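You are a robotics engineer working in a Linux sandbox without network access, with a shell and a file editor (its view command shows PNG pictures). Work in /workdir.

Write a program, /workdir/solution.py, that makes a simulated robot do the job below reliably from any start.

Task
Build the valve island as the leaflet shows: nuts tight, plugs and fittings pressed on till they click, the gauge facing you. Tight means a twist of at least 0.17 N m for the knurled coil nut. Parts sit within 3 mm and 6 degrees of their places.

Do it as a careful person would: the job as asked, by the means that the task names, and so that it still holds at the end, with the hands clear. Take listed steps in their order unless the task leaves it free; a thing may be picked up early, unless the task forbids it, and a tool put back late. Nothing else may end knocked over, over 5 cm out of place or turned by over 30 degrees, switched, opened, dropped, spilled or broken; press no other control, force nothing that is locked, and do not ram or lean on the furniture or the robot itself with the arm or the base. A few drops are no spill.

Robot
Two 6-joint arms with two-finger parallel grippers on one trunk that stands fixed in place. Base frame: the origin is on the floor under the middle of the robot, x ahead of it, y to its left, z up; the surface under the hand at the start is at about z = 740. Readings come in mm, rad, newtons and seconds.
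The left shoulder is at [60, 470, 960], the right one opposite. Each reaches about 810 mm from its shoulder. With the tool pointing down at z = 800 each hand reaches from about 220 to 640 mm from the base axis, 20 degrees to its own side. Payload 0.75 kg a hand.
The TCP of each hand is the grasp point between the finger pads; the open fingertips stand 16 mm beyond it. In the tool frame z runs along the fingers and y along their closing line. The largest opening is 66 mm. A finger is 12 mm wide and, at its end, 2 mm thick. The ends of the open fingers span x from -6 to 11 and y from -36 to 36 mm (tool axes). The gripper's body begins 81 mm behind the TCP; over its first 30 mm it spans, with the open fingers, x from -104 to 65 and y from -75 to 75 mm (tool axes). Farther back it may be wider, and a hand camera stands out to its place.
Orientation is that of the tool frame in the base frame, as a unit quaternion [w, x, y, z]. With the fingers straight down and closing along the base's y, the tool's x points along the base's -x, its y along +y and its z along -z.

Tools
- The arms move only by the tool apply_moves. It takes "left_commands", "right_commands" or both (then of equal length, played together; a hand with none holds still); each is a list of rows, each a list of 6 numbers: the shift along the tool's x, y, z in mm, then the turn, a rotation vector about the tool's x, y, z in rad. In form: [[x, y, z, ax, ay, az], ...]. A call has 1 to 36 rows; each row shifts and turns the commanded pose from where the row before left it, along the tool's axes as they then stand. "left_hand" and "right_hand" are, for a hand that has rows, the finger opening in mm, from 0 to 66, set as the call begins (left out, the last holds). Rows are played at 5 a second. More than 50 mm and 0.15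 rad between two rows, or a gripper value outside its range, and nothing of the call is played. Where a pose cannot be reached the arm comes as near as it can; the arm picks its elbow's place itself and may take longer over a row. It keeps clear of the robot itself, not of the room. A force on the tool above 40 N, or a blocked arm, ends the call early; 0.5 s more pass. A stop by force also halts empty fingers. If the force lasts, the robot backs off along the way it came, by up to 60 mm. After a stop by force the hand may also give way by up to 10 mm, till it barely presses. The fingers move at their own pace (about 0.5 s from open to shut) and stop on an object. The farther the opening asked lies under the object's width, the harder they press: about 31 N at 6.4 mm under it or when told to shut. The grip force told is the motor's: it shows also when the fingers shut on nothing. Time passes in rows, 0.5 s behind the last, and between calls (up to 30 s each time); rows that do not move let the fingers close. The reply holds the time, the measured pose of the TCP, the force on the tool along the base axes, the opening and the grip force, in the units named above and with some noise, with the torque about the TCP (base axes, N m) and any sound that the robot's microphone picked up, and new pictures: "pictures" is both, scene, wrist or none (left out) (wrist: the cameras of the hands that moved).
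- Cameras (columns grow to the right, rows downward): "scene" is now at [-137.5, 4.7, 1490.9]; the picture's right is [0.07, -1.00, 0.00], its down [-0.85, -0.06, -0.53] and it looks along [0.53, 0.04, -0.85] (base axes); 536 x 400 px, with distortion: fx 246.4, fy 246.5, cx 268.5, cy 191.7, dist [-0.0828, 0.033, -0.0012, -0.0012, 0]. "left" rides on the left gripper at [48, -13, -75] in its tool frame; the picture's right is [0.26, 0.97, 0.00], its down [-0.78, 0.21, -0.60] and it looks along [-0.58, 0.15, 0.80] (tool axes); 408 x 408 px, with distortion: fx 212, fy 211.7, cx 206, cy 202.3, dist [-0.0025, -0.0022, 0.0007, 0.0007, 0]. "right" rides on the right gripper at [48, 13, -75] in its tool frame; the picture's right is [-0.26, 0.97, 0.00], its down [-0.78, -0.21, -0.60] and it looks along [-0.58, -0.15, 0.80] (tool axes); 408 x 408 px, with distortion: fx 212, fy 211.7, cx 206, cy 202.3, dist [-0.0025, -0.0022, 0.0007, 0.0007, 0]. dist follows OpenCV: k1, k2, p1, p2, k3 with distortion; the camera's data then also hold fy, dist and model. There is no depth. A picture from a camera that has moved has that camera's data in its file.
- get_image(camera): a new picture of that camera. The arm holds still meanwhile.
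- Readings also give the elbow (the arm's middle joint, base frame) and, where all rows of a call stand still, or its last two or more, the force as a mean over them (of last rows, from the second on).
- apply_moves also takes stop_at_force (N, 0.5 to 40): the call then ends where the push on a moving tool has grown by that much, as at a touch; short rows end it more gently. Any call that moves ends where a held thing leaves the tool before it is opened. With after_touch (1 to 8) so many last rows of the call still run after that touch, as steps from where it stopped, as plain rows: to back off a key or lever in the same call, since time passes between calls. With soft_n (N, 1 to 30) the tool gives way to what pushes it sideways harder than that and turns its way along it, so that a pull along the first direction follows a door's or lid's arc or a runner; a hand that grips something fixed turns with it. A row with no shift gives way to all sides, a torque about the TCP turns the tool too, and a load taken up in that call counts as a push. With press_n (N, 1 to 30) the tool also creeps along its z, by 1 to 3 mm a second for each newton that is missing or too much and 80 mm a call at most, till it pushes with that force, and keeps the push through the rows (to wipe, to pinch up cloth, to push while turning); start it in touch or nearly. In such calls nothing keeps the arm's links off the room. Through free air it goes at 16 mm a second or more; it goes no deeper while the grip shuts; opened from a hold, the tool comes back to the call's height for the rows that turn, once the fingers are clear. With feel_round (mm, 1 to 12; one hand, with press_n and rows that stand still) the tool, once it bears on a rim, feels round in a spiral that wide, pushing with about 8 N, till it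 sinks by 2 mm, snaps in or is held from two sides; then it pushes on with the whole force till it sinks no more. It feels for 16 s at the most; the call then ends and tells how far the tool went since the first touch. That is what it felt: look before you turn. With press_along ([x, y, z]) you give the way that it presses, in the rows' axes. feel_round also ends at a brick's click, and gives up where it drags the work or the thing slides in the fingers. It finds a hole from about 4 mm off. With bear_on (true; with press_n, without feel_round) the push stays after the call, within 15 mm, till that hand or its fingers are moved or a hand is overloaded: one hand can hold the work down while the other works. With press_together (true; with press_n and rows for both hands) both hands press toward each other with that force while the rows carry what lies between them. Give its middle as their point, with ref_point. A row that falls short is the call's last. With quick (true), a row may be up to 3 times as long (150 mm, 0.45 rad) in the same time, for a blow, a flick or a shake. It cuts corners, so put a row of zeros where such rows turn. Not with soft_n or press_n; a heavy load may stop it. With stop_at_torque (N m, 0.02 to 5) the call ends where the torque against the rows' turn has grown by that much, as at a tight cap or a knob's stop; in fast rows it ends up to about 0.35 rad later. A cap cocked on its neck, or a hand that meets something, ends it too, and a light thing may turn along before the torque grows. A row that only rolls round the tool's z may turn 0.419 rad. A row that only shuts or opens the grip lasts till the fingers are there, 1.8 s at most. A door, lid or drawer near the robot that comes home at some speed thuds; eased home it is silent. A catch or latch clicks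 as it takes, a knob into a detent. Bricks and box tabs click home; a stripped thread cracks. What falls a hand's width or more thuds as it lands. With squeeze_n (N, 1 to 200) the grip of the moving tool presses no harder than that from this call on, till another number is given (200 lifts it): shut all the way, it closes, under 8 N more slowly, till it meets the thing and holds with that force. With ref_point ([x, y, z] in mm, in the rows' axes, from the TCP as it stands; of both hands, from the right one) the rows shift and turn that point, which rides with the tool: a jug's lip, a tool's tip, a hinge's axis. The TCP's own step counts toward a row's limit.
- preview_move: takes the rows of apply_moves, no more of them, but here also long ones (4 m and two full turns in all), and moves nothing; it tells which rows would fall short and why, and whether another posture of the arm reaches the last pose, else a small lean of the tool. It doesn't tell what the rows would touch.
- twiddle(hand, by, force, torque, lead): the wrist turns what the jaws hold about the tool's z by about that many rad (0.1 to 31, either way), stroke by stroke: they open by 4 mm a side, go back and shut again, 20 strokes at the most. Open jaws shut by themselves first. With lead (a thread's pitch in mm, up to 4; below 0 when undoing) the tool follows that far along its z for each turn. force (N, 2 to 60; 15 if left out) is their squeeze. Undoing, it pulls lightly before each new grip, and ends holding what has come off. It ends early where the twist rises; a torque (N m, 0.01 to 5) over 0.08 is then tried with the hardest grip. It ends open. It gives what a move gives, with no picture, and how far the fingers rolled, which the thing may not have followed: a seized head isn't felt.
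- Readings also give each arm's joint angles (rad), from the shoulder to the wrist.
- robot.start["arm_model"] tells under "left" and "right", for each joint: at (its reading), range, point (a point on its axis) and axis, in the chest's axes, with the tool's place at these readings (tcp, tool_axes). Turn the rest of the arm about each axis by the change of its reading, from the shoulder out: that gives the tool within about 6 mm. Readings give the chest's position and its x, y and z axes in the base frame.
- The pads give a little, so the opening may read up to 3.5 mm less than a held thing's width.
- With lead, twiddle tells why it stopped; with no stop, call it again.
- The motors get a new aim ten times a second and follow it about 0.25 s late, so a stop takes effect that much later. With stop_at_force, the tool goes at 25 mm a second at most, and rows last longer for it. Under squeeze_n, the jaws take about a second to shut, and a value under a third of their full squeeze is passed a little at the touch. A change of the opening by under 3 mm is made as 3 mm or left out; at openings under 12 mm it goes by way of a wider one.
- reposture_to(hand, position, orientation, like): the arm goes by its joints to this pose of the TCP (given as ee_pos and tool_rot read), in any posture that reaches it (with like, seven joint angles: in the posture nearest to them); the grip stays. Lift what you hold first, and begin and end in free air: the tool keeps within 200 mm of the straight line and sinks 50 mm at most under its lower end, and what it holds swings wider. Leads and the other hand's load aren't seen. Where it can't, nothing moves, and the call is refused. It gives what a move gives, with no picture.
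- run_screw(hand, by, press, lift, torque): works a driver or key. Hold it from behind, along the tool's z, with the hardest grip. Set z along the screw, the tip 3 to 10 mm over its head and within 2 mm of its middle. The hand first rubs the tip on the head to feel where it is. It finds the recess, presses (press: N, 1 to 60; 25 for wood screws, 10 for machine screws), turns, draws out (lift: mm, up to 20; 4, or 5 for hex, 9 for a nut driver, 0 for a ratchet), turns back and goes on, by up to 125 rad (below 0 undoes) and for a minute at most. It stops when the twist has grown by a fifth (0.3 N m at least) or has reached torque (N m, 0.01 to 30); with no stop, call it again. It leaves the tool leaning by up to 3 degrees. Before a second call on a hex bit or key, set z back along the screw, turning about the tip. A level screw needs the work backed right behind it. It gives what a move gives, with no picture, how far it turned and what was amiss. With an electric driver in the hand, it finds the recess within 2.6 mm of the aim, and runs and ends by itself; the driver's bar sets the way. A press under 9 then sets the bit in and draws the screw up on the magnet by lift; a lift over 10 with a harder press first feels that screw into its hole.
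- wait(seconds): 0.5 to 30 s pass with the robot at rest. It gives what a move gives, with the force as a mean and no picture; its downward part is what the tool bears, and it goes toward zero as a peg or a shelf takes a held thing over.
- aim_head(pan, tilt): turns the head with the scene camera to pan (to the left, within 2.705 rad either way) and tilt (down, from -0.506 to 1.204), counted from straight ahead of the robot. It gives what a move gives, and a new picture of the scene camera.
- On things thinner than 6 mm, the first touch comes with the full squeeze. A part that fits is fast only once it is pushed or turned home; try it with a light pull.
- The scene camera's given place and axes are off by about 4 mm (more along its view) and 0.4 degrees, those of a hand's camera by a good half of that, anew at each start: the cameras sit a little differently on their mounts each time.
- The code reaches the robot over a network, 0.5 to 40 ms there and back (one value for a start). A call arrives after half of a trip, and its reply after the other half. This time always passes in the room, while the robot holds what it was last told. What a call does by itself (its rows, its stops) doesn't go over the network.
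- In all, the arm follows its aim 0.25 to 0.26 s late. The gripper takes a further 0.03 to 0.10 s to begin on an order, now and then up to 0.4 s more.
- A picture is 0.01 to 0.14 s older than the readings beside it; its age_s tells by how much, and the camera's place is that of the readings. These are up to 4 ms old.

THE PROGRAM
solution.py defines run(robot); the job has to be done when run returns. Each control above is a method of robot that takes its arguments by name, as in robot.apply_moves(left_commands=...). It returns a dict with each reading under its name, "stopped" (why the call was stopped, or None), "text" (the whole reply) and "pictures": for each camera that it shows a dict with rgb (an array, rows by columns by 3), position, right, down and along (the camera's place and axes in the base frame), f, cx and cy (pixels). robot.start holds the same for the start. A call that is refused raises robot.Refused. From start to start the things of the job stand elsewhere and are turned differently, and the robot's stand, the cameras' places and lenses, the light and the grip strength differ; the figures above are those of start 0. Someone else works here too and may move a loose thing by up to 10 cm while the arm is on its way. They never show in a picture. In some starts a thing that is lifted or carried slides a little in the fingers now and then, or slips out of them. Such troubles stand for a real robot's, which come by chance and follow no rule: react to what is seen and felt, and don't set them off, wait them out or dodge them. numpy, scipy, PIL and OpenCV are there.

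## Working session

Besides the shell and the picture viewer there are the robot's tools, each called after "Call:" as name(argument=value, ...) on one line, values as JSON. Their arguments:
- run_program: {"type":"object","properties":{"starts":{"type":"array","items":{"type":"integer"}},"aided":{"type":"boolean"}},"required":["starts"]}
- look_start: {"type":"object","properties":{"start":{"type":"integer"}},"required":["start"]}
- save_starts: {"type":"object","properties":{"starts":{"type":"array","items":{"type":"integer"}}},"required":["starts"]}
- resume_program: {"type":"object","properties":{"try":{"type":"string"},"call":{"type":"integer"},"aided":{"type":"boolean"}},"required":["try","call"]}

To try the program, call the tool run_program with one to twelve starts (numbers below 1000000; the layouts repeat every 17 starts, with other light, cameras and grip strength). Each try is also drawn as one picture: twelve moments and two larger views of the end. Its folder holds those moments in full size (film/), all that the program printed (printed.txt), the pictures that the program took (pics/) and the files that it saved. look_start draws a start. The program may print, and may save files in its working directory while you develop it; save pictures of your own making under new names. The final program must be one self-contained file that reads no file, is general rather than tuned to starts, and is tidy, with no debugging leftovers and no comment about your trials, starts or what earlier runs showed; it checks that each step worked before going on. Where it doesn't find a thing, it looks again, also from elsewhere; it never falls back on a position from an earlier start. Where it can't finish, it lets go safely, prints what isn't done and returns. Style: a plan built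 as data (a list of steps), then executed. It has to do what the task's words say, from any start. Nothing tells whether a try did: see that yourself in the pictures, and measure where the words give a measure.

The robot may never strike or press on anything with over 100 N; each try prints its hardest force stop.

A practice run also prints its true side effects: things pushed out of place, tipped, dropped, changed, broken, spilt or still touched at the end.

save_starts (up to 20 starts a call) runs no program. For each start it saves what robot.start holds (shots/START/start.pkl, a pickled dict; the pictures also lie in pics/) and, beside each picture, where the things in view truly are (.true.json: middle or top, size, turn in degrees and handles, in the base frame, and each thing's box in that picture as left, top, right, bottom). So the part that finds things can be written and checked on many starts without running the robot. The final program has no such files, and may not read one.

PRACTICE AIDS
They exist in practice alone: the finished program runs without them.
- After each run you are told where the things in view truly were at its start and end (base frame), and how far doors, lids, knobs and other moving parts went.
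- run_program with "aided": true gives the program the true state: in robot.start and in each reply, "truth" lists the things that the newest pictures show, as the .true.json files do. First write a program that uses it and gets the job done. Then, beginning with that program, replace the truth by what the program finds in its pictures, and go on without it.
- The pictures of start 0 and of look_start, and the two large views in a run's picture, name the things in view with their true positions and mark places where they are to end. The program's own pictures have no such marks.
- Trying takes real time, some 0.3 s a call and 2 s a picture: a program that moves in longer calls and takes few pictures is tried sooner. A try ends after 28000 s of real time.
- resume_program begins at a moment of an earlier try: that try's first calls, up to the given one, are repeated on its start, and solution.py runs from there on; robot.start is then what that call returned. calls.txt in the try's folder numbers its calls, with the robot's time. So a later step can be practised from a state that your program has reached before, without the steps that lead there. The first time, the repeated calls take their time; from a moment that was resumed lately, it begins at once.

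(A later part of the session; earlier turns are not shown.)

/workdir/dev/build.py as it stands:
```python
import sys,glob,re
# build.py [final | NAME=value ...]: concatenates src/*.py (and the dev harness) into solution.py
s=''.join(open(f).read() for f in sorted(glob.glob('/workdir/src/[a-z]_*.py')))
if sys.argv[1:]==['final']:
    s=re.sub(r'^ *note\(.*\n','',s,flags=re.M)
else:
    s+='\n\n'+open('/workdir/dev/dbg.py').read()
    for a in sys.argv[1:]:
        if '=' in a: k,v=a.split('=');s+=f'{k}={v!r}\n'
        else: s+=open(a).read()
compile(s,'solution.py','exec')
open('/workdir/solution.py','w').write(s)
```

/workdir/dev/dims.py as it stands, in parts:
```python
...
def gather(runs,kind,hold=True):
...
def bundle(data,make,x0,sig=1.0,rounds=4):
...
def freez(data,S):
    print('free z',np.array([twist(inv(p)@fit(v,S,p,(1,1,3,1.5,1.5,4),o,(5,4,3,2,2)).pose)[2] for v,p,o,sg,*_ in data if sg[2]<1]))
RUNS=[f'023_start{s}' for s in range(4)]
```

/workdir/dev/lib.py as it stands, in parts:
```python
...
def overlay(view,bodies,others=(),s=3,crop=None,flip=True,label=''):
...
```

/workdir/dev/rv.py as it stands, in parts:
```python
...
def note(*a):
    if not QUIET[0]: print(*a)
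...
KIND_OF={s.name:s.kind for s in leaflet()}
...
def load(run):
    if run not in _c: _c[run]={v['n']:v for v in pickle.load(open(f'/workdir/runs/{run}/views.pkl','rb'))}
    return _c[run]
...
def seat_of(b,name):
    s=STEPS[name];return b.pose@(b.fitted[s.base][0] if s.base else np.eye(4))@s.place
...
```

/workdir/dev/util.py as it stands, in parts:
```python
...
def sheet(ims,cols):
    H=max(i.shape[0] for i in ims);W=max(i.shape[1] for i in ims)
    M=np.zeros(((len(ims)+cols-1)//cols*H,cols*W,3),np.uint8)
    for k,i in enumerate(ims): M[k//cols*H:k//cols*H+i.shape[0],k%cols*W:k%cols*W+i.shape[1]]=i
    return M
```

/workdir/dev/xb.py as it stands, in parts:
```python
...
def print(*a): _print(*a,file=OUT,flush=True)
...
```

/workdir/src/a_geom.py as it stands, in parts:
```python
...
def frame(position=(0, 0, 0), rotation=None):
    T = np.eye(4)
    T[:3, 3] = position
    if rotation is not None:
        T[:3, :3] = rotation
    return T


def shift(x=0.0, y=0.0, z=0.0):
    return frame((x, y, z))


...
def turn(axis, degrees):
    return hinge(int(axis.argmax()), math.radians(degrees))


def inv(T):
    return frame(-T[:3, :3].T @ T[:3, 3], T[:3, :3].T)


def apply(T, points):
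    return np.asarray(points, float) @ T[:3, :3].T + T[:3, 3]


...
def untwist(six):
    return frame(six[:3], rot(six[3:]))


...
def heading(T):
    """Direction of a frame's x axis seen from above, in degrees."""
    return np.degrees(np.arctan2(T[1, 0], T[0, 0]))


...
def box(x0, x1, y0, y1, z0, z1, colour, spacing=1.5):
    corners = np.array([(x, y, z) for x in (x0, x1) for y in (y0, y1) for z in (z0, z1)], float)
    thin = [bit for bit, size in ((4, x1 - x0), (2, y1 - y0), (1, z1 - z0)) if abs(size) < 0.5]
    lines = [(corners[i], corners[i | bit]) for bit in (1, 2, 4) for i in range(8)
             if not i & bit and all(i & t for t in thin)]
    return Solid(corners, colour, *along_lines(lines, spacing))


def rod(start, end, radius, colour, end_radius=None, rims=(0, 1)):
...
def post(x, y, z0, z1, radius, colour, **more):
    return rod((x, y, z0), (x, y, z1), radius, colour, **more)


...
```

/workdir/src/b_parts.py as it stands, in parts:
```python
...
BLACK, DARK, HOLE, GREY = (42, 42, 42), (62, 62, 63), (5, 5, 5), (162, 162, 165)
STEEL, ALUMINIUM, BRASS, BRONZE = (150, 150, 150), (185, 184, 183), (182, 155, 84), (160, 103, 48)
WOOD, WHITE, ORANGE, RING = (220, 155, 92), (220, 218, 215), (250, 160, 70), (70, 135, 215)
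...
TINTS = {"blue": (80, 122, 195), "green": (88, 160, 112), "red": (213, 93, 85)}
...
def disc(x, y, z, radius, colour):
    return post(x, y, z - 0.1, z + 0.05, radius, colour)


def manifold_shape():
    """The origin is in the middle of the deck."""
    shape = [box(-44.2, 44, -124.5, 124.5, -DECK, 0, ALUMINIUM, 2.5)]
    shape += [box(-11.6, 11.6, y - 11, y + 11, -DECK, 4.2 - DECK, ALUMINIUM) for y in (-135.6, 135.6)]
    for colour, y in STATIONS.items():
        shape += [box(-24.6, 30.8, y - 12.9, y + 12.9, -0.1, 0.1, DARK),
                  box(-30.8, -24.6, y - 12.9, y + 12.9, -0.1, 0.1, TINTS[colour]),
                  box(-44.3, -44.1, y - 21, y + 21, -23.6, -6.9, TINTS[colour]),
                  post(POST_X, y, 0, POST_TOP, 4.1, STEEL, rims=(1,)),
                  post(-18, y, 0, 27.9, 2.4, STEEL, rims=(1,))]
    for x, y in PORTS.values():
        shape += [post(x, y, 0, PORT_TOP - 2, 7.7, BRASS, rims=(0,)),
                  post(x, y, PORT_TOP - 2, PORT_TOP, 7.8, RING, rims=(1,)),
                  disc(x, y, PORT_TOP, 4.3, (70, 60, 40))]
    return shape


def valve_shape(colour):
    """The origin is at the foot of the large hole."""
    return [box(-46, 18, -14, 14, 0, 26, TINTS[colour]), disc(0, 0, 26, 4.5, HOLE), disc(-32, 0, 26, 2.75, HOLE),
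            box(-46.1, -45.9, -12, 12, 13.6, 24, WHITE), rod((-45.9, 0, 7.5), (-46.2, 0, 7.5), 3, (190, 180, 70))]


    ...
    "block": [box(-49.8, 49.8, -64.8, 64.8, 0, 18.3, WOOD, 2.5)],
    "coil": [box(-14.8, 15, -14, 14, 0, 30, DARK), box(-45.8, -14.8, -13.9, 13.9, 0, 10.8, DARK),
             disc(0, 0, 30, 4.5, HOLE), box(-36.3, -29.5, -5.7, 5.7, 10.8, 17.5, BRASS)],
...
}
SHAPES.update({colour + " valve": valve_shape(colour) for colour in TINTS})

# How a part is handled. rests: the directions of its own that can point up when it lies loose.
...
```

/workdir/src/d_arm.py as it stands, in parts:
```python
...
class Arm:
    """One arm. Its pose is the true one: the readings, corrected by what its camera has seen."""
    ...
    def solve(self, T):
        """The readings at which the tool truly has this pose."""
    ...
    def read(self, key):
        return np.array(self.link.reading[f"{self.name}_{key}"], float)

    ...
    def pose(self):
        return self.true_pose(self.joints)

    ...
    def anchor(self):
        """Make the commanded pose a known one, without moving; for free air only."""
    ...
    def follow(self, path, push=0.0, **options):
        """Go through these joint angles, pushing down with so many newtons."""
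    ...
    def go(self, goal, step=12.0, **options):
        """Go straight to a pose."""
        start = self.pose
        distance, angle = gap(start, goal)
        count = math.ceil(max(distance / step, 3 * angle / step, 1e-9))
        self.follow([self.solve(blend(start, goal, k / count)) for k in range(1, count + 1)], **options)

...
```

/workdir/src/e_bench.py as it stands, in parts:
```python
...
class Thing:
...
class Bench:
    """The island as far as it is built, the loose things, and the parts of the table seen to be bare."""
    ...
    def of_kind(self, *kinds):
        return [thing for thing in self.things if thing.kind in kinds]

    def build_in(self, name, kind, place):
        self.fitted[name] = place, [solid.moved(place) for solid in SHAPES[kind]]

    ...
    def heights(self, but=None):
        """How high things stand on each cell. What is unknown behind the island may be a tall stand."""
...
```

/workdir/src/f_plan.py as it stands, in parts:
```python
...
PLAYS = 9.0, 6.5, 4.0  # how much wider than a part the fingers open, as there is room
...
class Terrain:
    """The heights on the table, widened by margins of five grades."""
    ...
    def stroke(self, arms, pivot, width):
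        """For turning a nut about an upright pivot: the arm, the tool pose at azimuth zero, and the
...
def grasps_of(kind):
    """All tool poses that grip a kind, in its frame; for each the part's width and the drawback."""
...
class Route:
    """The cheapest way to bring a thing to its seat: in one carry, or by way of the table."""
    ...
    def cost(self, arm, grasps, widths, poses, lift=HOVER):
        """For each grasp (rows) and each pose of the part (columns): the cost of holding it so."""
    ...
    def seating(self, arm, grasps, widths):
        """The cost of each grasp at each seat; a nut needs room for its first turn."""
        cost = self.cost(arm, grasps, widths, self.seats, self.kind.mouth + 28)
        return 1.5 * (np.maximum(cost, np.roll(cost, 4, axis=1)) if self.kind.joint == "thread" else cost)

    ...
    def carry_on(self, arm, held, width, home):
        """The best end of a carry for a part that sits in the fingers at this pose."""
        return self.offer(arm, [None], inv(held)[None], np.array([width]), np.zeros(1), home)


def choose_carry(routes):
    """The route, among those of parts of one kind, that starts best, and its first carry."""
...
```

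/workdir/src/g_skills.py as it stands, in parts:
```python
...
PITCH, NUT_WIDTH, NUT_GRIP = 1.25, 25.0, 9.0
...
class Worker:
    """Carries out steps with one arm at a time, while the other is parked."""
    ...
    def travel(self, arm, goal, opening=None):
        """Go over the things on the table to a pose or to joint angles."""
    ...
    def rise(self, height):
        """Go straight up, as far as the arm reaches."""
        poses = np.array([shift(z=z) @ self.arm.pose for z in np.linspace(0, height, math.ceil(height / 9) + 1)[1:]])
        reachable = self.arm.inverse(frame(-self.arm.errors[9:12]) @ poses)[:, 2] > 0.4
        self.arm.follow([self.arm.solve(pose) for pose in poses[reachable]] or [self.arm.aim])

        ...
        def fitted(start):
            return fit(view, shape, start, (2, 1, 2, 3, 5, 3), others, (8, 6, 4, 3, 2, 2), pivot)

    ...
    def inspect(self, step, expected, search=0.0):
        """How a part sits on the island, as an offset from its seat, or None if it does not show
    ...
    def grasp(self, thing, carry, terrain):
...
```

View /workdir/tmp/a.png

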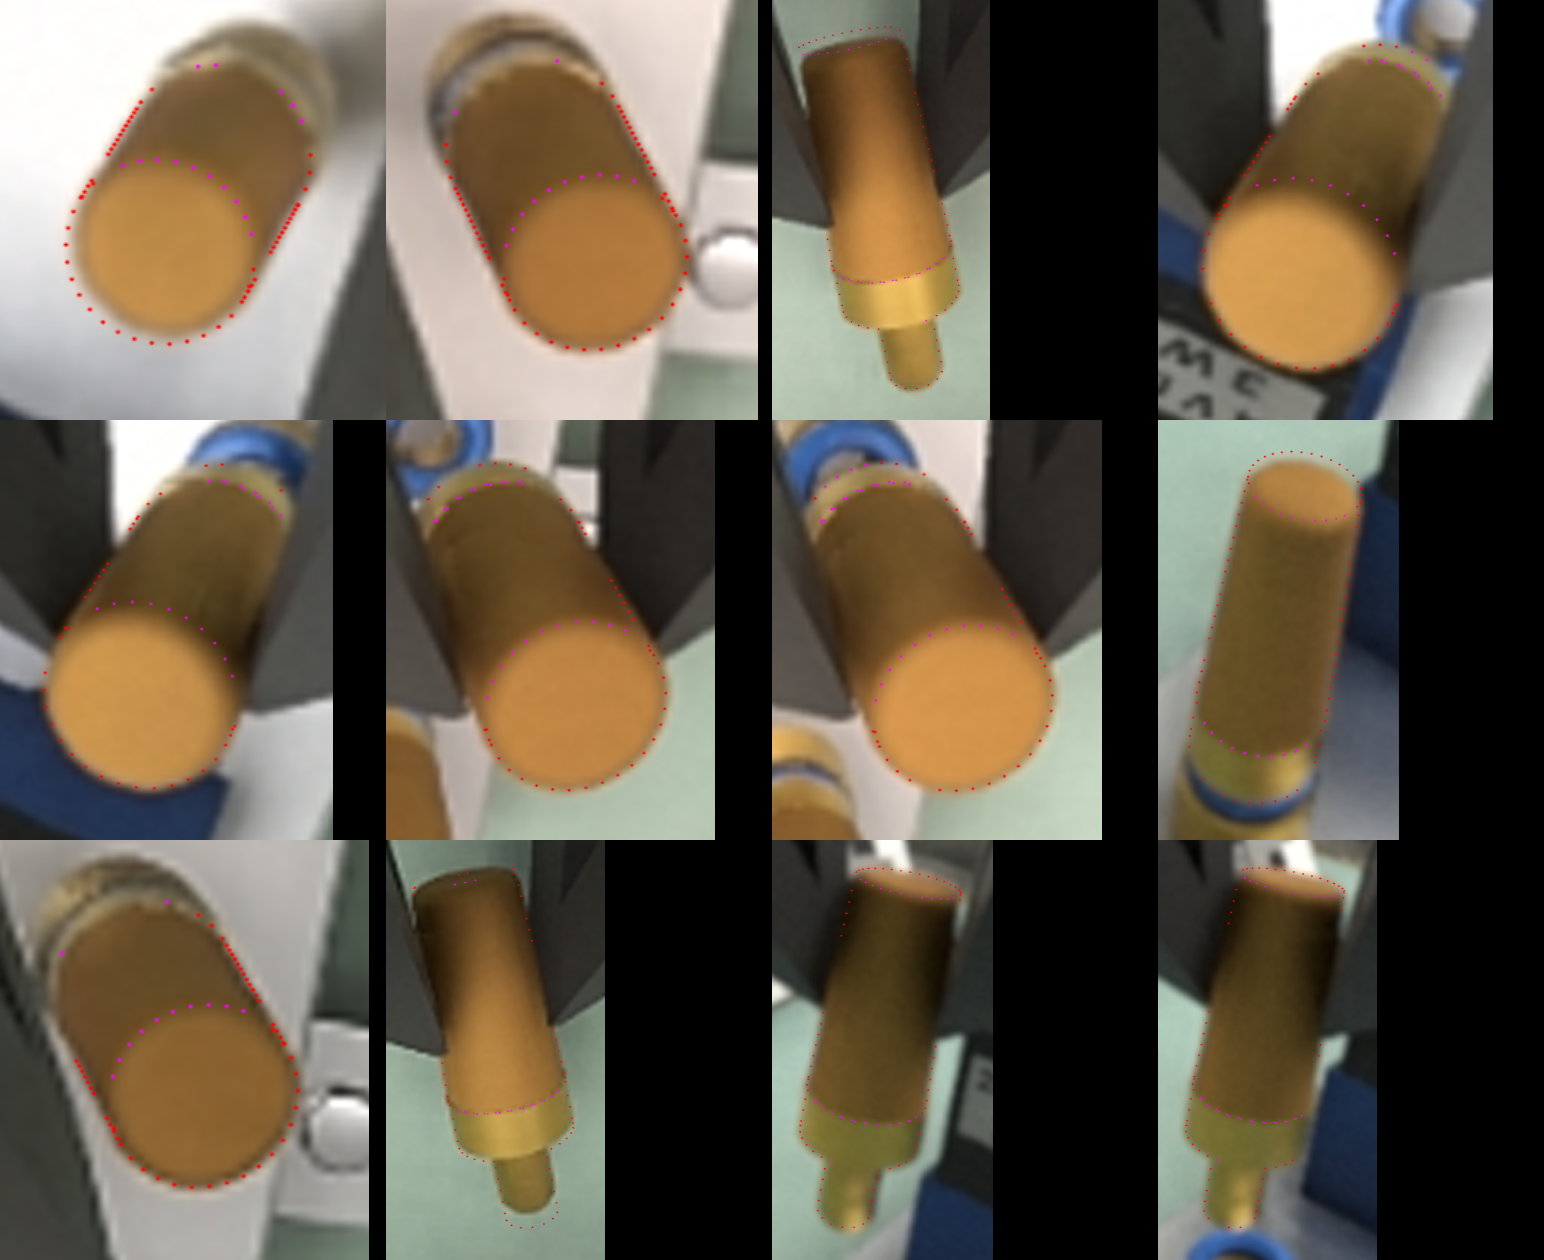

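```bash
cd /workdir && cat > tmp/a.py <<'E'
exec(open('/workdir/dev/dims.py').read())
ims=[]
def show(D,st,S,n=4):
    for (v,p,o,*_),s in list(zip(D,st))[::max(len(D)//n,1)][:n]:
        im=overlay(v,[(S,p@untwist(s))],o,s=6,crop=8);ims.append(cv2.resize(im,None,fx=400/max(im.shape),fy=400/max(im.shape)))
D=gather(RUNS,'silencer');print(len(D))
mk=lambda x:[post(0,0,x[0],x[1],x[2],BRONZE,end_radius=x[3]),post(0,0,x[4],x[0],x[5],BRASS),post(0,0,x[7],x[4],x[6],BRASS,rims=(0,))]
x,st=bundle(D,mk,[17,44,7.7,6.3,11,7.7,3.6,1]);freez(D,mk(x));show(D,st,mk(x))
D=gather(RUNS,'elbow');print(len(D))
mk=lambda x:[post(0,0,x[0],x[1],x[2],DARK,rims=(0,)),rod((0,0,x[3]),(0,x[4],x[3]),x[5],DARK,rims=(1,)),rod((0,x[4],x[3]),(0,x[6],x[3]),x[7],RING,rims=(1,)),post(0,0,x[8],x[0],x[9],DARK,rims=(0,))]
x,st=bundle(D,mk,[11,35,7.1,27.9,-18.3,7.2,-21.1,6.6,1,3.7]);freez(D,mk(x));show(D,st,mk(x))
D=gather(RUNS,'gauge');print(len(D))
mk=lambda x:[rod((x[0],0,x[1]),(x[2],0,x[1]),x[3],DARK),rod((x[2]+.1,0,x[1]),(x[2]-.1,0,x[1]),x[4],WHITE),box(-x[5],x[5],-x[5],x[5],x[6],24,BRONZE),post(0,0,x[7],x[6],x[8],BRONZE,rims=(0,))]
x,st=bundle(D,mk,[9.5,42,-9.5,20,17.8,5.8,11,1,3.7]);freez(D,mk(x));show(D,st,mk(x))
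D=gather(RUNS,'coil');print(len(D))
mk=lambda x:[box(x[0],x[1],-x[2],x[2],x[10],x[3],DARK),box(x[4],x[0],-x[2]+.1,x[2]-.1,x[10],x[5],DARK),disc(0,0,x[3],4.5,HOLE),box(x[6],x[7],-x[8],x[8],x[5],x[9],BRASS)]
x,st=bundle(D,mk,[-14.8,15,14,30,-45.8,10.8,-36.3,-29.5,5.7,17.5,0]);freez(D,mk(x));show(D,st,mk(x))
cv2.imwrite('tmp/a.png',sheet(ims,4))
D=gather(RUNS,'valve');print(len(D))
for c in TINTS:
    E=[d for d in D if d[4].startswith(c)]
    mk=lambda x:[box(x[0],x[1],-x[2],x[2],x[4],x[3],TINTS[c]),disc(0,0,x[3],x[5],HOLE),disc(x[6],0,x[3],x[7],HOLE),box(x[0]-.1,x[0]+.1,-x[8],x[8],x[9],x[10],WHITE),rod((x[0]+.1,0,x[11]),(x[0]-.2,0,x[11]),x[12],(190,180,70))]
    x,st=bundle(E,mk,[-46,18,14,26,0,4.5,-32,2.75,12,13.6,24,7.5,3],rounds=3);freez(E,mk(x))
E
time python tmp/a.py
```

```text
14
0 [17.25 44.48  7.79  6.59 11.05  7.69  3.51  0.7 ] agree 0.819
1 [17.14 44.82  7.78  6.58 11.03  7.68  3.5   0.51] agree 0.869
2 [17.19 44.92  7.79  6.57 11.07  7.68  3.5   0.32] agree 0.878
3 [17.21 44.94  7.8   6.56 11.09  7.69  3.49  0.24] agree 0.88
sd [0.37 0.37 0.1  0.08 0.41 0.14 0.17 0.55]
mean offset [ 0.1   0.01 -0.01 -0.02  0.11  0.  ] sd [0.07 0.03 0.01 0.04 0.1  0.  ]
free z [-1.82 -0.86 -1.31 -0.88]
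6
0 [ 11.16  35.     7.26  28.19 -18.23   7.23 -20.64   6.66   0.8    3.79] agree 0.967
1 [ 11.2   35.     7.27  28.19 -18.22   7.22 -20.6    6.73   0.76   3.8 ] agree 0.957
2 [ 11.2   35.     7.27  28.2  -18.22   7.22 -20.59   6.73   0.75   3.79] agree 0.954
3 [ 11.2   35.     7.27  28.2  -18.22   7.22 -20.6    6.73   0.75   3.8 ] agree 0.955
sd [0.62 1.   0.13 0.52 0.23 0.1  0.26 0.23 0.79 0.38]
mean offset [ 0.03 -0.25  0.01  0.23  0.03 -0.18] sd [0.04 0.11 0.   0.13 0.04 0.3 ]
free z [-0.28  0.09]
3
0 [ 9.47 41.97 -9.78 19.83 18.05  5.71 11.41  1.04  3.79] agree 0.944
1 [ 9.47 42.01 -9.79 19.81 18.05  5.75 11.44  1.02  3.77] agree 0.918
2 [ 9.43 42.   -9.77 19.83 18.05  5.75 11.48  1.01  3.79] agree 0.949
3 [ 9.43 42.   -9.77 19.83 18.05  5.75 11.47  1.01  3.78] agree 0.953
sd [0.6  0.69 0.52 0.17 0.16 0.24 0.68 0.84 0.39]
mean offset [ 0.05 -0.25  0.03  0.43  0.05  0.41] sd [0. 0. 0. 0. 0. 0.]
free z [0.07]
59
0 [-14.98  14.77  13.91  30.15 -45.91  11.16 -36.45 -29.66   5.8   18.16   0.44] agree 0.895
1 [-14.99  14.76  13.91  30.15 -45.91  11.16 -36.37 -29.7    5.82  18.22   0.44] agree 0.896
2 [-14.99  14.76  13.91  30.15 -45.9   11.14 -36.24 -29.74   5.84  18.27   0.45] agree 0.903
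3 [-15.    14.76  13.91  30.14 -45.89  11.13 -36.2  -29.75   5.83  18.29   0.48] agree 0.903
sd [0.08 0.1  0.03 0.14 0.1  0.17 0.1  0.1  0.04 0.17 0.19]
mean offset [ 0.04  0.04  0.01 -0.02  0.2   0.1 ] sd [0.24 0.18 0.08 0.15 0.19 0.35]
free z [-0.17  0.54 -0.3  -0.56  0.65  0.13  0.11  1.71  1.24 -0.6  -0.26  0.35 -0.08]
58
0 [-46.01  18.05  13.9   25.91   0.17   4.52 -32.11   2.93  12.23  14.09  23.42   7.59   3.07] agree 0.976
1 [-46.02  18.03  13.9   25.92   0.19   4.52 -32.09   3.    12.22  14.1   23.44   7.61   3.08] agree 0.977
2 [-46.02  18.02  13.89  25.92   0.19   4.52 -32.07   3.01  12.22  14.1   23.45   7.61   3.08] agree 0.977
sd [0.41 0.66 0.07 0.25 0.37 0.96 0.71 0.31 0.08 0.3  0.26 0.33 0.05]
mean offset [ 0.04  0.08 -0.   -0.02  0.08 -0.1 ] sd [0.17 0.18 0.03 0.12 0.09 0.43]
free z [-0.09 -0.06 -0.07  0.01]
0 [-45.94  17.96  13.89  25.84   0.02   4.63 -32.15   3.    12.22  13.68  23.01   7.13   3.12] agree 0.932
1 [-45.94  17.96  13.88  25.85   0.03   4.64 -32.12   3.01  12.24  13.68  22.99   7.14   3.14] agree 0.952
2 [-45.94  17.96  13.88  25.85   0.03   4.64 -32.13   3.01  12.24  13.68  22.99   7.14   3.14] agree 0.953
sd [0.18 0.24 0.05 0.24 0.31 0.08 0.19 0.07 0.09 0.27 0.25 0.29 0.06]
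mean offset [-0.03  0.02 -0.03 -0.01 -0.   -0.03] sd [0.08 0.12 0.03 0.14 0.16 0.23]
free z [ 0.   -0.17 -0.29 -0.38]
0 [-45.92  17.65  13.88  26.16   0.67   4.58 -31.88   2.98  12.11  14.11  23.49   7.34   3.18] agree 0.948
1 [-45.92  17.65  13.87  26.17   0.66   4.58 -31.89   2.99  12.11  14.08  23.47   7.32   3.2 ] agree 0.959
2 [-45.92  17.65  13.87  26.17   0.67   4.58 -31.89   2.99  12.11  14.08  23.47   7.33   3.2 ] agree 0.959
sd [0.15 0.18 0.04 0.25 0.32 0.07 0.16 0.06 0.07 0.28 0.26 0.31 0.09]
mean offset [ 0.1   0.06  0.   -0.06  0.1   0.23] sd [0.25 0.2  0.04 0.25 0.22 0.3 ]
free z [ 0.06  0.    0.18 -0.19]
real	0m24.207s
user	0m35.866s
sys	0m2.351s
```

View /workdir/tmp/a.png

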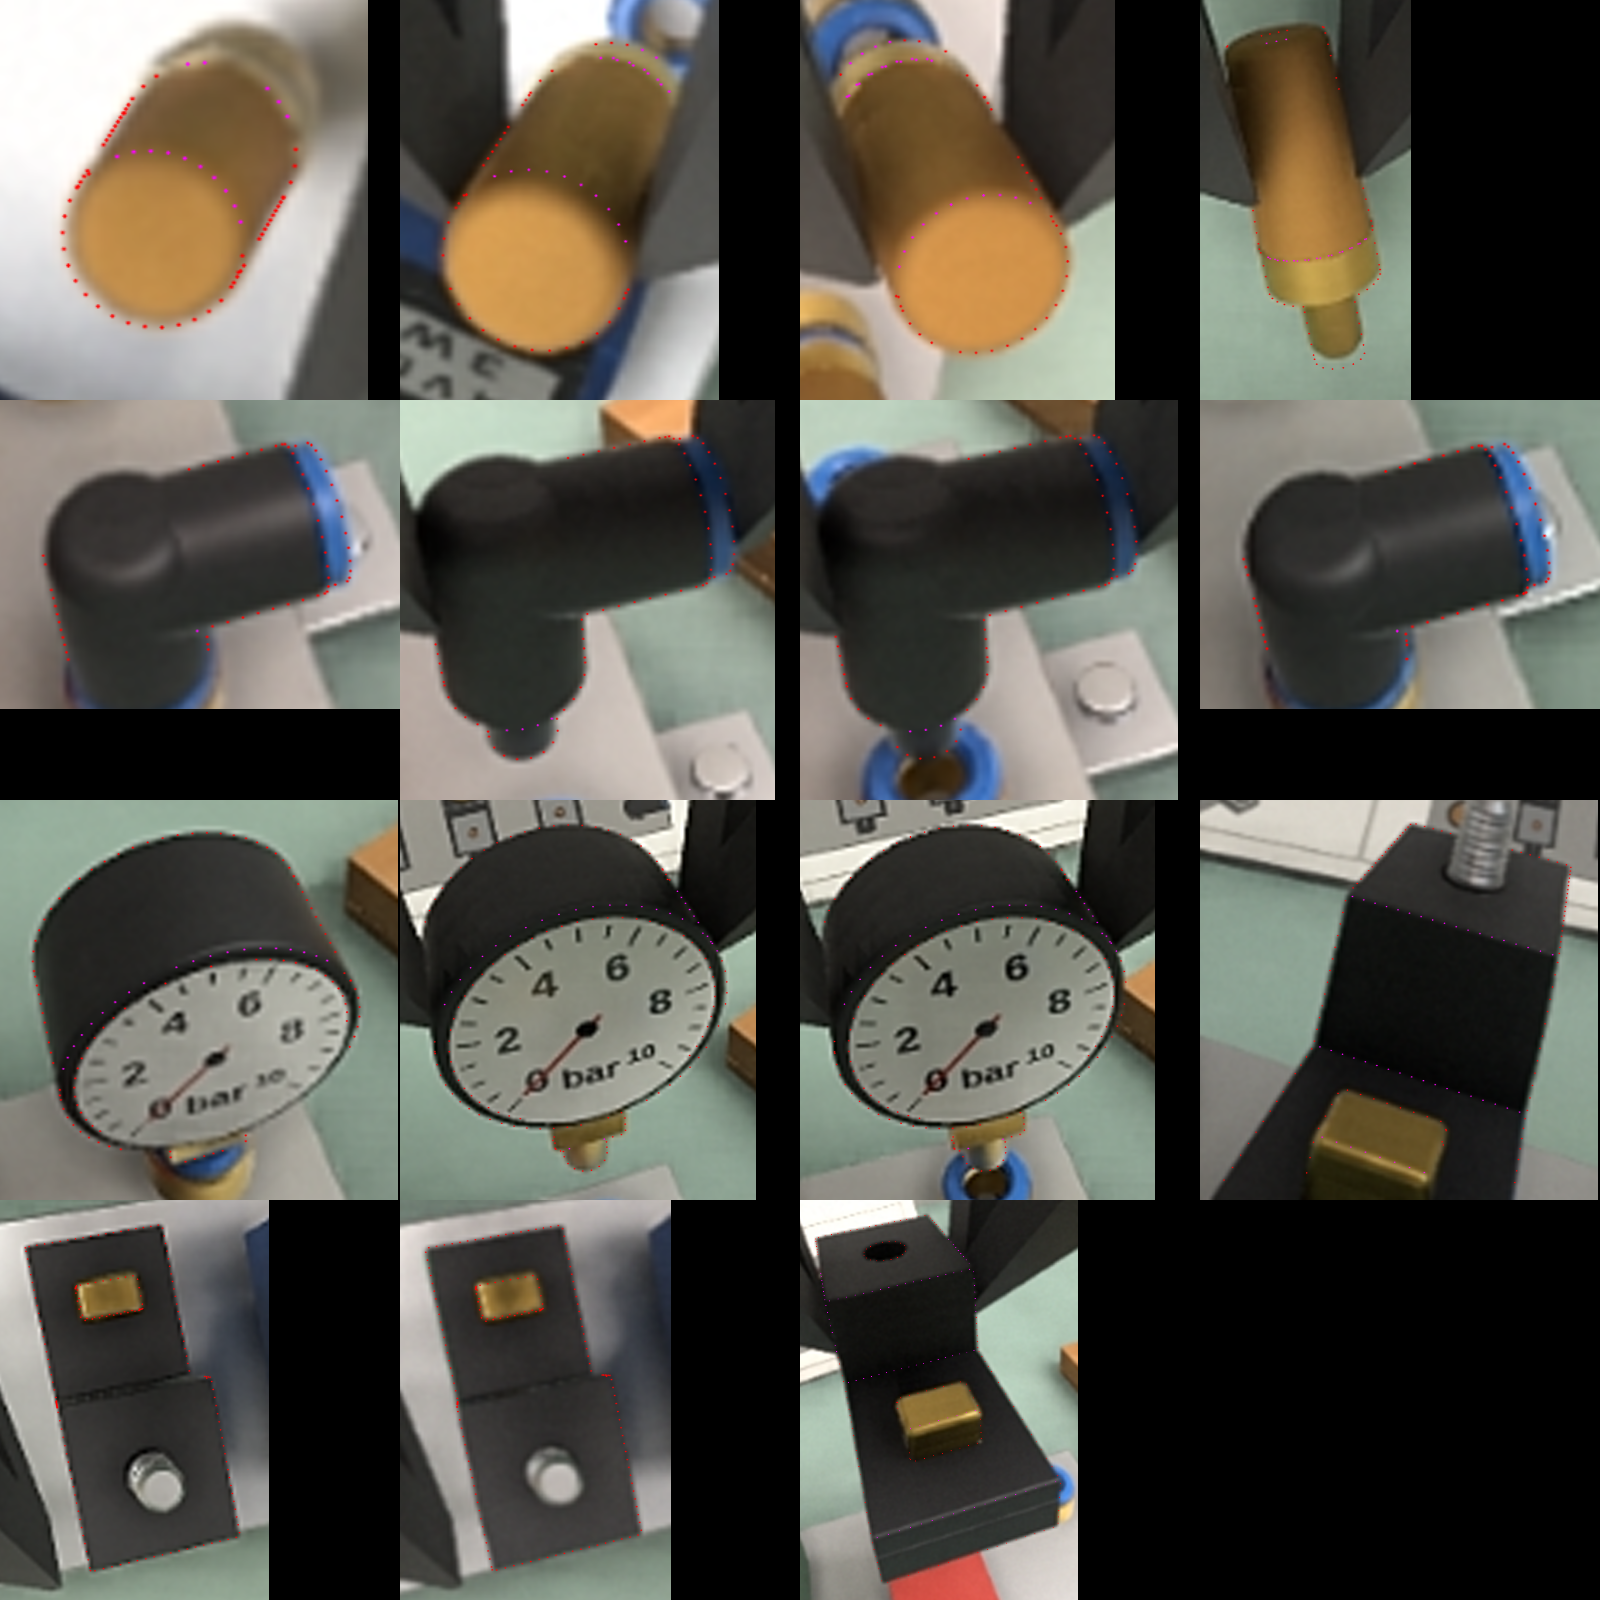

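```bash
cd /workdir && python - <<'E'
import re
p='src/b_parts.py';s=open(p).read()
s=s.replace('''def manifold_shape():''','''def bore(x, height, radius):
    return post(x, 0, -0.05, height + 0.05, radius, HOLE)


def manifold_shape():''')
s=s.replace('''[box(-46, 18, -14, 14, 0, 26, TINTS[colour]), disc(0, 0, 26, 4.5, HOLE), disc(-32, 0, 26, 2.75, HOLE),
            box(-46.1, -45.9, -12, 12, 13.6, 24, WHITE), rod((-45.9, 0, 7.5), (-46.2, 0, 7.5), 3, (190, 180, 70))]''','''[box(-46, 18, -13.9, 13.9, 0, 26, TINTS[colour]), bore(0, 26, 4.6), bore(-32, 26, 3),
            box(-46.1, -45.9, -12.2, 12.2, 14, 23.3, WHITE), rod((-45.9, 0, 7.4), (-46.2, 0, 7.4), 3.1, BRASS)]''')
a=s.index('    "coil": [box(-14.8');b=s.index('}\nSHAPES.update')
s=s[:a]+'''    "coil": [box(-15, 14.8, -13.9, 13.9, 0, 30.1, DARK), box(-45.9, -15, -13.8, 13.8, 0, 11.1, DARK),
             bore(0, 30.1, 4.5), box(-36.3, -29.7, -5.8, 5.8, 11.1, 18.2, BRASS)],
    "nut": [post(0, 0, 0.3, 11.7, 12, BRASS), post(0, 0, 11.7, 15.1, 11.3, BRASS, rims=(1,)), disc(0, 0, 0.3, 4.2, HOLE)],
    "plug": [box(-10.8, 11, -10.9, 10.9, 0, 27.5, GREY), rod((-10.8, 0, 18.1), (-17, 0, 18.1), 6.2, BLACK),
             rod((-17, 0, 18.1), (-20.4, 0, 18.1), 5.1, BLACK), post(0, 0, 27.5, 28.7, 2.2, ORANGE, rims=(1,))],
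    "silencer": [post(0, 0, 17.1, 44.7, 7.8, BRONZE, end_radius=6.5), post(0, 0, 11, 17.1, 7.7, BRASS),
                 post(0, 0, 1, 11, 3.5, BRASS, rims=(0,))],
    "elbow": [post(0, 0, 11.2, 35, 7.25, DARK, rims=(0,)), rod((0, 0, 28.2), (0, -18.2, 28.2), 7.2, DARK, rims=(1,)),
              rod((0, -18.2, 28.2), (0, -20.6, 28.2), 6.7, RING, rims=(1,)), post(0, 0, 1, 11.2, 3.7, DARK, rims=(0,))],
    "gauge": [rod((9.4, 0, 42), (-9.7, 0, 42), 19.9, DARK), rod((-9.6, 0, 42), (-9.8, 0, 42), 18, WHITE),
              box(-5.8, 5.8, -5.8, 5.8, 11.3, 24, BRONZE), post(0, 0, 1, 11.3, 3.7, BRONZE, rims=(0,))],
'''+s[b:]
open(p,'w').write(s)
E
cat >> dev/rv.py <<'E'
def state(run,step):
    st=pickle.load(open(f'/workdir/runs/{run}/state_{step.replace(" ","_")}.pkl','rb'));arms=[]
    for d in st['arms']:
        a=Arm.__new__(Arm);a.__dict__.update(d);arms.append(a)
    b=Bench(st['M'],st['missing']);b.bare=np.unpackbits(st['bare']).reshape(b.bare.shape).copy();b.things=[Thing(*t) for t in st['things']]
    for k,p in st['fitted'].items(): b.build_in(k,KIND_OF[k],p)
    return b,arms
E
cat > tmp/a.py <<'E'
exec(open('/workdir/dev/rv.py').read())
for run in ('023_start0','023_start1'):
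    b,arms=state(run,'fit rear right gauge')
    t=b.of_kind('gauge')[0];seat=seat_of(b,'rear right gauge')
    r=Route(b,arms,t,seat);_,c=choose_carry([r]);print(c.cost,c.arm.name,c.grasp[:3,:3],c.width)
    g,w,dr=grasps_of('gauge');arm=c.arm
    cs=r.seating(arm,g,w)[:,0];ct=r.cost(arm,g,w,t.pose[None])[:,0]
    for i in np.flatnonzero(np.isfinite(cs)): print(i,g[i][:3,2],g[i][:3,1],w[i],cs[i].round(1),ct[i].round(1))
    for wd in (38,39.5): print(wd,r.carry_on(arm,inv(c.grasp),wd,True).cost,r.carry_on(arm,inv(c.grasp),wd,False).cost)
E
python tmp/a.py
```

```text
12.805967597277217 right [[-0.91  0.    0.41]
 [ 0.    1.    0.  ]
 [-0.41  0.   -0.91]] 39.5
39 [ 0.41  0.   -0.91] [0. 1. 0.] 39.5 12.4 0.4
40 [ 0.34  0.   -0.94] [0. 1. 0.] 39.5 12.5 0.5
41 [ 0.28  0.   -0.96] [0. 1. 0.] 39.5 13.4 inf
138 [ 0.21  0.   -0.98] [ 0. -1.  0.] 39.5 16.4 inf
139 [ 0.28  0.   -0.96] [ 0. -1.  0.] 39.5 13.4 inf
231 [ 0.    0.41 -0.91] [1. 0. 0.] 19.0 3.4 inf
232 [ 0.    0.47 -0.88] [1. 0. 0.] 19.0 1.7 inf
233 [ 0.    0.53 -0.85] [1. 0. 0.] 19.0 1.2 inf
234 [ 0.    0.59 -0.81] [1. 0. 0.] 19.0 1.0 inf
235 [ 0.    0.64 -0.77] [1. 0. 0.] 19.0 1.0 inf
236 [ 0.    0.69 -0.72] [1. 0. 0.] 19.0 1.1 inf
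237 [ 0.    0.74 -0.67] [1. 0. 0.] 19.0 1.2 inf
238 [ 0.    0.79 -0.62] [1. 0. 0.] 19.0 1.4 inf
239 [ 0.    0.83 -0.56] [1. 0. 0.] 19.0 1.6 inf
240 [ 0.    0.87 -0.5 ] [1. 0. 0.] 19.0 3.4 inf
298 [ 0.    0.93 -0.37] [-1.  0.  0.] 19.0 2.6 inf
299 [ 0.    0.9  -0.44] [-1.  0.  0.] 19.0 2.2 inf
300 [ 0.    0.87 -0.5 ] [-1.  0.  0.] 19.0 1.9 inf
301 [ 0.    0.83 -0.56] [-1.  0.  0.] 19.0 1.6 inf
302 [ 0.    0.79 -0.62] [-1.  0.  0.] 19.0 1.4 inf
303 [ 0.    0.74 -0.67] [-1.  0.  0.] 19.0 1.3 inf
304 [ 0.    0.69 -0.72] [-1.  0.  0.] 19.0 1.1 inf
305 [ 0.    0.64 -0.77] [-1.  0.  0.] 19.0 1.1 inf
306 [ 0.    0.59 -0.81] [-1.  0.  0.] 19.0 1.1 inf
307 [ 0.    0.53 -0.85] [-1.  0.  0.] 19.0 1.4 inf
308 [ 0.    0.47 -0.88] [-1.  0.  0.] 19.0 2.2 inf
38 12.446754970076679 inf
39.5 12.446754970076679 inf
12.705258541639939 right [[-0.94  0.    0.34]
 [ 0.    1.    0.  ]
 [-0.34  0.   -0.94]] 39.5
39 [ 0.41  0.   -0.91] [0. 1. 0.] 39.5 12.4 0.4
40 [ 0.34  0.   -0.94] [0. 1. 0.] 39.5 12.4 0.3
41 [ 0.28  0.   -0.96] [0. 1. 0.] 39.5 12.9 0.5
138 [ 0.21  0.   -0.98] [ 0. -1.  0.] 39.5 14.8 inf
139 [ 0.28  0.   -0.96] [ 0. -1.  0.] 39.5 13.2 inf
231 [ 0.    0.41 -0.91] [1. 0. 0.] 19.0 2.2 inf
232 [ 0.    0.47 -0.88] [1. 0. 0.] 19.0 1.3 inf
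233 [ 0.    0.53 -0.85] [1. 0. 0.] 19.0 1.0 inf
234 [ 0.    0.59 -0.81] [1. 0. 0.] 19.0 0.9 inf
235 [ 0.    0.64 -0.77] [1. 0. 0.] 19.0 1.0 inf
236 [ 0.    0.69 -0.72] [1. 0. 0.] 19.0 1.1 inf
237 [ 0.    0.74 -0.67] [1. 0. 0.] 19.0 1.2 inf
238 [ 0.    0.79 -0.62] [1. 0. 0.] 19.0 1.4 inf
239 [ 0.    0.83 -0.56] [1. 0. 0.] 19.0 1.6 inf
240 [ 0.    0.87 -0.5 ] [1. 0. 0.] 19.0 1.9 inf
241 [ 0.    0.9  -0.44] [1. 0. 0.] 19.0 8.2 inf
298 [ 0.    0.93 -0.37] [-1.  0.  0.] 19.0 2.6 inf
299 [ 0.    0.9  -0.44] [-1.  0.  0.] 19.0 2.2 inf
300 [ 0.    0.87 -0.5 ] [-1.  0.  0.] 19.0 1.9 inf
301 [ 0.    0.83 -0.56] [-1.  0.  0.] 19.0 1.6 inf
302 [ 0.    0.79 -0.62] [-1.  0.  0.] 19.0 1.4 inf
303 [ 0.    0.74 -0.67] [-1.  0.  0.] 19.0 1.2 inf
304 [ 0.    0.69 -0.72] [-1.  0.  0.] 19.0 1.1 inf
305 [ 0.    0.64 -0.77] [-1.  0.  0.] 19.0 1.0 inf
306 [ 0.    0.59 -0.81] [-1.  0.  0.] 19.0 1.0 inf
307 [ 0.    0.53 -0.85] [-1.  0.  0.] 19.0 1.1 inf
308 [ 0.    0.47 -0.88] [-1.  0.  0.] 19.0 1.6 inf
309 [ 0.    0.41 -0.91] [-1.  0.  0.] 19.0 3.1 inf
38 12.427393000564514 inf
39.5 12.427393000564514 inf
```

```bash
cd /workdir && for s in 0 1 2 3; do echo "## $s"; awk '/\] tighten /{printf "\n%s %s %s %s: ",$6,$7,$8,$9} /stroke/{printf "%.1f:%.2f ",$6,$7}' runs/023_start$s/out.txt | sed -E 's/(: )(([^ ]+ ){3}).* (([^ ]+ ){10})$/\1\2 ... \4/'; echo; done; grep "=====" runs/023_start0/out.txt
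```

```text
## 0

left [ -2. -78.]: 7.7:0.17 7.4:0.13 7.1:0.13  ... 1.8:0.14 1.5:0.17 1.3:0.16 1.0:0.14 0.8:0.17 0.5:0.16 0.2:0.36 -0.2:0.23 -0.2:0.25 -0.2:0.30 
right [86. -6.] 136.0: 7.7:0.09 7.4:0.11 7.1:0.14  ... 2.9:0.19 2.7:0.17 2.3:0.10 2.0:0.11 1.7:0.15 1.4:0.13 1.1:0.14 0.8:0.13 0.3:0.30 0.1:0.47 
right [ 86. -14.]: 8.2:0.14 7.9:0.19 7.5:0.09  ... 3.0:0.13 2.7:0.14 2.3:0.13 1.9:0.11 1.6:0.07 1.2:0.09 0.9:0.09 0.4:0.11 0.1:0.42 -0.0:0.36 
## 1

right [78. 2.] 130.0: 7.4:0.14 7.2:0.14 6.9:0.15  ... 1.7:0.16 1.4:0.19 1.1:0.17 0.8:0.13 0.6:0.19 0.4:0.16 0.1:0.14 -0.1:0.23 -0.2:0.29 -0.2:0.29 
right [ 90. -10.]: 7.5:0.24 7.1:0.17 6.8:0.20  ... 3.0:0.22 2.6:0.20 2.2:0.12 1.8:0.19 1.5:0.12 1.1:0.15 0.8:0.17 0.5:0.08 0.1:0.40 0.1:0.43 
right [ 86. -14.]: 7.8:0.06 7.5:0.09 7.1:0.13  ... 3.5:0.11 3.1:0.14 2.8:0.13 2.1:0.11 1.8:0.09 1.4:0.20 1.1:0.09 0.7:0.11 0.2:0.29 -0.1:0.41 
## 2

left [ -2. -78.]: 7.7:0.15 7.4:0.11 7.1:0.14  ... 2.3:0.09 2.0:0.12 1.7:0.15 1.5:0.11 1.2:0.14 0.9:0.19 0.6:0.15 0.4:0.07 0.1:0.25 -0.0:0.35 
right [86. -6.] 136.0: 8.0:0.12 7.7:0.19 7.4:0.16  ... 2.7:0.21 2.5:0.17 2.2:0.20 1.9:0.14 1.5:0.18 1.2:0.17 0.9:0.16 0.7:0.20 0.2:0.34 -0.1:0.34 
right [ 86. -14.]: 8.0:0.16 7.7:0.17 7.3:0.08  ... 3.5:0.10 3.1:0.17 2.8:0.13 2.4:0.13 2.0:0.12 1.7:0.16 1.4:0.19 1.0:0.19 0.6:0.25 0.1:0.25 
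## 3

left [ -2. -78.]: 7.4:0.19 7.1:0.21 6.9:0.19  ... 1.9:0.14 1.6:0.13 1.3:0.18 1.1:0.19 0.6:0.14 0.3:0.10 -0.1:0.24 -0.2:0.28 -0.0:0.31 -0.2:0.34 
right [86. -6.] 139.0: 8.2:0.18 7.8:0.21 7.5:0.18  ... 3.3:0.19 2.9:0.15 2.6:0.14 2.3:0.15 1.9:0.13 1.6:0.14 1.1:0.19 0.8:0.16 0.4:0.36 0.3:0.38 
right [ 86. -14.]: 8.2:0.19 7.9:0.14 7.6:0.16  ... 3.1:0.20 2.8:0.14 2.3:0.17 2.0:0.15 1.6:0.09 1.3:0.13 0.9:0.16 0.6:0.15 0.2:0.48 0.1:0.48 
[39 p11 t61 c11] ===== fit blue valve
[75 p16 t134 c12] ===== fit green valve
[124 p23 t217 c15] ===== fit red valve
[175 p30 t299 c18] ===== fit blue coil
[204 p35 t345 c20] ===== fit green coil
[238 p40 t407 c21] ===== fit red coil
[286 p47 t487 c23] ===== fit blue nut
[306 p51 t520 c24] ===== tighten blue nut
[397 p63 t781 c28] ===== fit green nut
[419 p67 t817 c30] ===== tighten green nut
[486 p75 t1028 c34] ===== fit red nut
[506 p79 t1057 c36] ===== tighten red nut
[571 p87 t1251 c40] ===== fit blue plug
[604 p92 t1311 c43] ===== fit green plug
[624 p96 t1340 c45] ===== fit red plug
[646 p100 t1374 c48] ===== fit rear left silencer
[685 p106 t1442 c51] ===== fit front left silencer
[711 p110 t1484 c53] ===== fit front right elbow
[734 p114 t1522 c54] ===== fit rear right gauge
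```

```bash
cd /workdir && grep "=====" runs/023_start2/out.txt | grep -E "nut|plug" && cat > tmp/x1.py <<'E'
def _tighten(self, step):
    bench, seat = self.bench, self.seat(step)
    kept = bench.fitted.pop(step.name)
    terrain, bench.fitted[step.name] = Terrain(bench.heights()), kept
    height = (inv(seat) @ bench.pose @ kept[0])[2, 3]
    arm, grasp, azimuths = terrain.stroke(self.arms, frame(apply(seat, (0, 0, NUT_GRIP))), NUT_WIDTH)
    azimuths = np.linspace(azimuths[0], azimuths[-1], len(azimuths) // 2 + 1)
    sink, opening = PITCH * np.ptp(azimuths) / 360, NUT_WIDTH + PLAYS[0]
    def at(azimuth, lift=0.0):
        return frame(apply(seat, (0, 0, NUT_GRIP + max(height, 0) + lift))) @ turn(Z, azimuth) @ grasp
    def measure():
        offset = self.inspect(step, height, 3)
        bench.build_in(step.name, step.kind, inv(bench.pose) @ seat @ shift(z=max(offset[2, 3], 0)))
        return offset[2, 3]
    self.travel(arm, at(azimuths[0], 25), opening)
    height = measure()
    arm.go(at(azimuths[0]), 5)
    tight=0
    for k in range(44):
        T=[.05,.08,.12,.17][k%4] if height>2.2 else [.17,.2,.24,.28,.32,.2,.24,.28,.17,.36,.4,.2][tight]
        arm.follow([arm.aim]*2,opening=0);a0=heading(arm.pose);m0=arm.read('moment')[2];t0=CALLS[2]
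        stop=False
        try: arm.follow([arm.solve(at(a)) for a in azimuths[1:]],stop_at_torque=T)
        except Trouble as e: stop=True
        note('   S',round(height,2),T,stop,'turned',round((a0-heading(arm.pose))%360),'m',m0,arm.read('moment')[2],'t',round(CALLS[2]-t0,1),arm.opening)
        tight+=height<0.3
        arm.follow([arm.aim]*3,opening=opening)
        if stop: arm.anchor()
        else: height-=sink
        az=azimuths[0]-(a0-heading(arm.pose))%360
        arm.follow([arm.solve(at(a)) for a in azimuths[::-1] if a>az] or [arm.aim])
        if k%4==3 or height<1: arm.anchor();height=measure()
        if tight==12: break
    self.rise(25)
    raise SystemError
Worker.tighten=_tighten
E
python dev/build.py RESUME=/workdir/runs/023_start2/state_tighten_red_nut.pkl tmp/x1.py
```

```text
[334 p54 t568 c26] ===== fit blue nut
[354 p58 t600 c27] ===== tighten blue nut
[437 p68 t844 c31] ===== fit green nut
[458 p72 t878 c33] ===== tighten green nut
[527 p81 t1099 c38] ===== fit red nut
[570 p89 t1161 c41] ===== tighten red nut
[631 p96 t1345 c45] ===== fit blue plug
```

Call:
resume_program(try="023_start2", call=570)

```text
start 2: the program ran to its end; ended at 1474 s after 184 calls; force stops 0; side effects: none; picture: runs/024_start2/film.png
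truly, at the start (base frame, mm): blue valve middle [419.0, 15.0, 753.0], turned -58.0 degrees; solenoid coil middle [527.0, 276.0, 755.0], turned -90.0 degrees; green valve middle [389.0, 201.0, 753.0], turned -118.0 degrees; solenoid coil middle [605.0, 221.0, 755.0], turned -75.0 degrees; red valve middle [516.0, 142.0, 753.0], turned -86.0 degrees; solenoid coil middle [632.0, 133.0, 755.0], turned -102.0 degrees; knurled coil nut middle [394.0, -216.0, 748.0], turned 88.0 degrees; coil plug middle [486.0, -152.0, 754.0], turned -125.0 degrees; knurled coil nut middle [403.0, -320.0, 748.0], turned 118.0 degrees; coil plug middle [555.0, -302.0, 754.0], turned -80.0 degrees; knurled coil nut middle [475.0, -272.0, 748.0], turned 98.0 degrees; coil plug middle [468.0, -365.0, 754.0], turned -104.0 degrees; bronze silencer middle [612.0, -246.0, 770.0], turned -89.0 degrees; bronze silencer middle [613.0, -316.0, 770.0], turned -89.0 degrees; stem elbow middle [668.0, -252.0, 765.0], turned -89.0 degrees; pressure gauge middle [669.0, -315.0, 778.0], turned -89.0 degrees
truly, at the end (base frame, mm): blue valve middle [577.0, 3.0, 781.0], turned -91.0 degrees; solenoid coil middle [575.0, -52.0, 809.0], turned -92.0 degrees; green valve middle [577.0, -53.0, 781.0], turned -90.0 degrees; solenoid coil middle [576.0, 3.0, 809.0], turned -88.0 degrees; red valve middle [577.0, -107.0, 781.0], turned -89.0 degrees; solenoid coil middle [576.0, -107.0, 809.0], turned -90.0 degrees; knurled coil nut middle [591.0, -52.0, 832.0], turned -7.0 degrees; coil plug middle [486.0, -152.0, 754.0], turned -125.0 degrees; knurled coil nut middle [591.0, -107.0, 832.0], turned 10.0 degrees; coil plug middle [555.0, -302.0, 754.0], turned -80.0 degrees; knurled coil nut middle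 [591.0, 2.0, 832.0], turned -168.0 degrees; coil plug middle [468.0, -365.0, 754.0], turned -104.0 degrees; bronze silencer middle [612.0, -246.0, 770.0], turned -89.0 degrees; bronze silencer middle [613.0, -316.0, 770.0], turned -89.0 degrees; stem elbow middle [668.0, -252.0, 765.0], turned -89.0 degrees; pressure gauge middle [669.0, -315.0, 778.0], turned -89.0 degrees
CRASH
```

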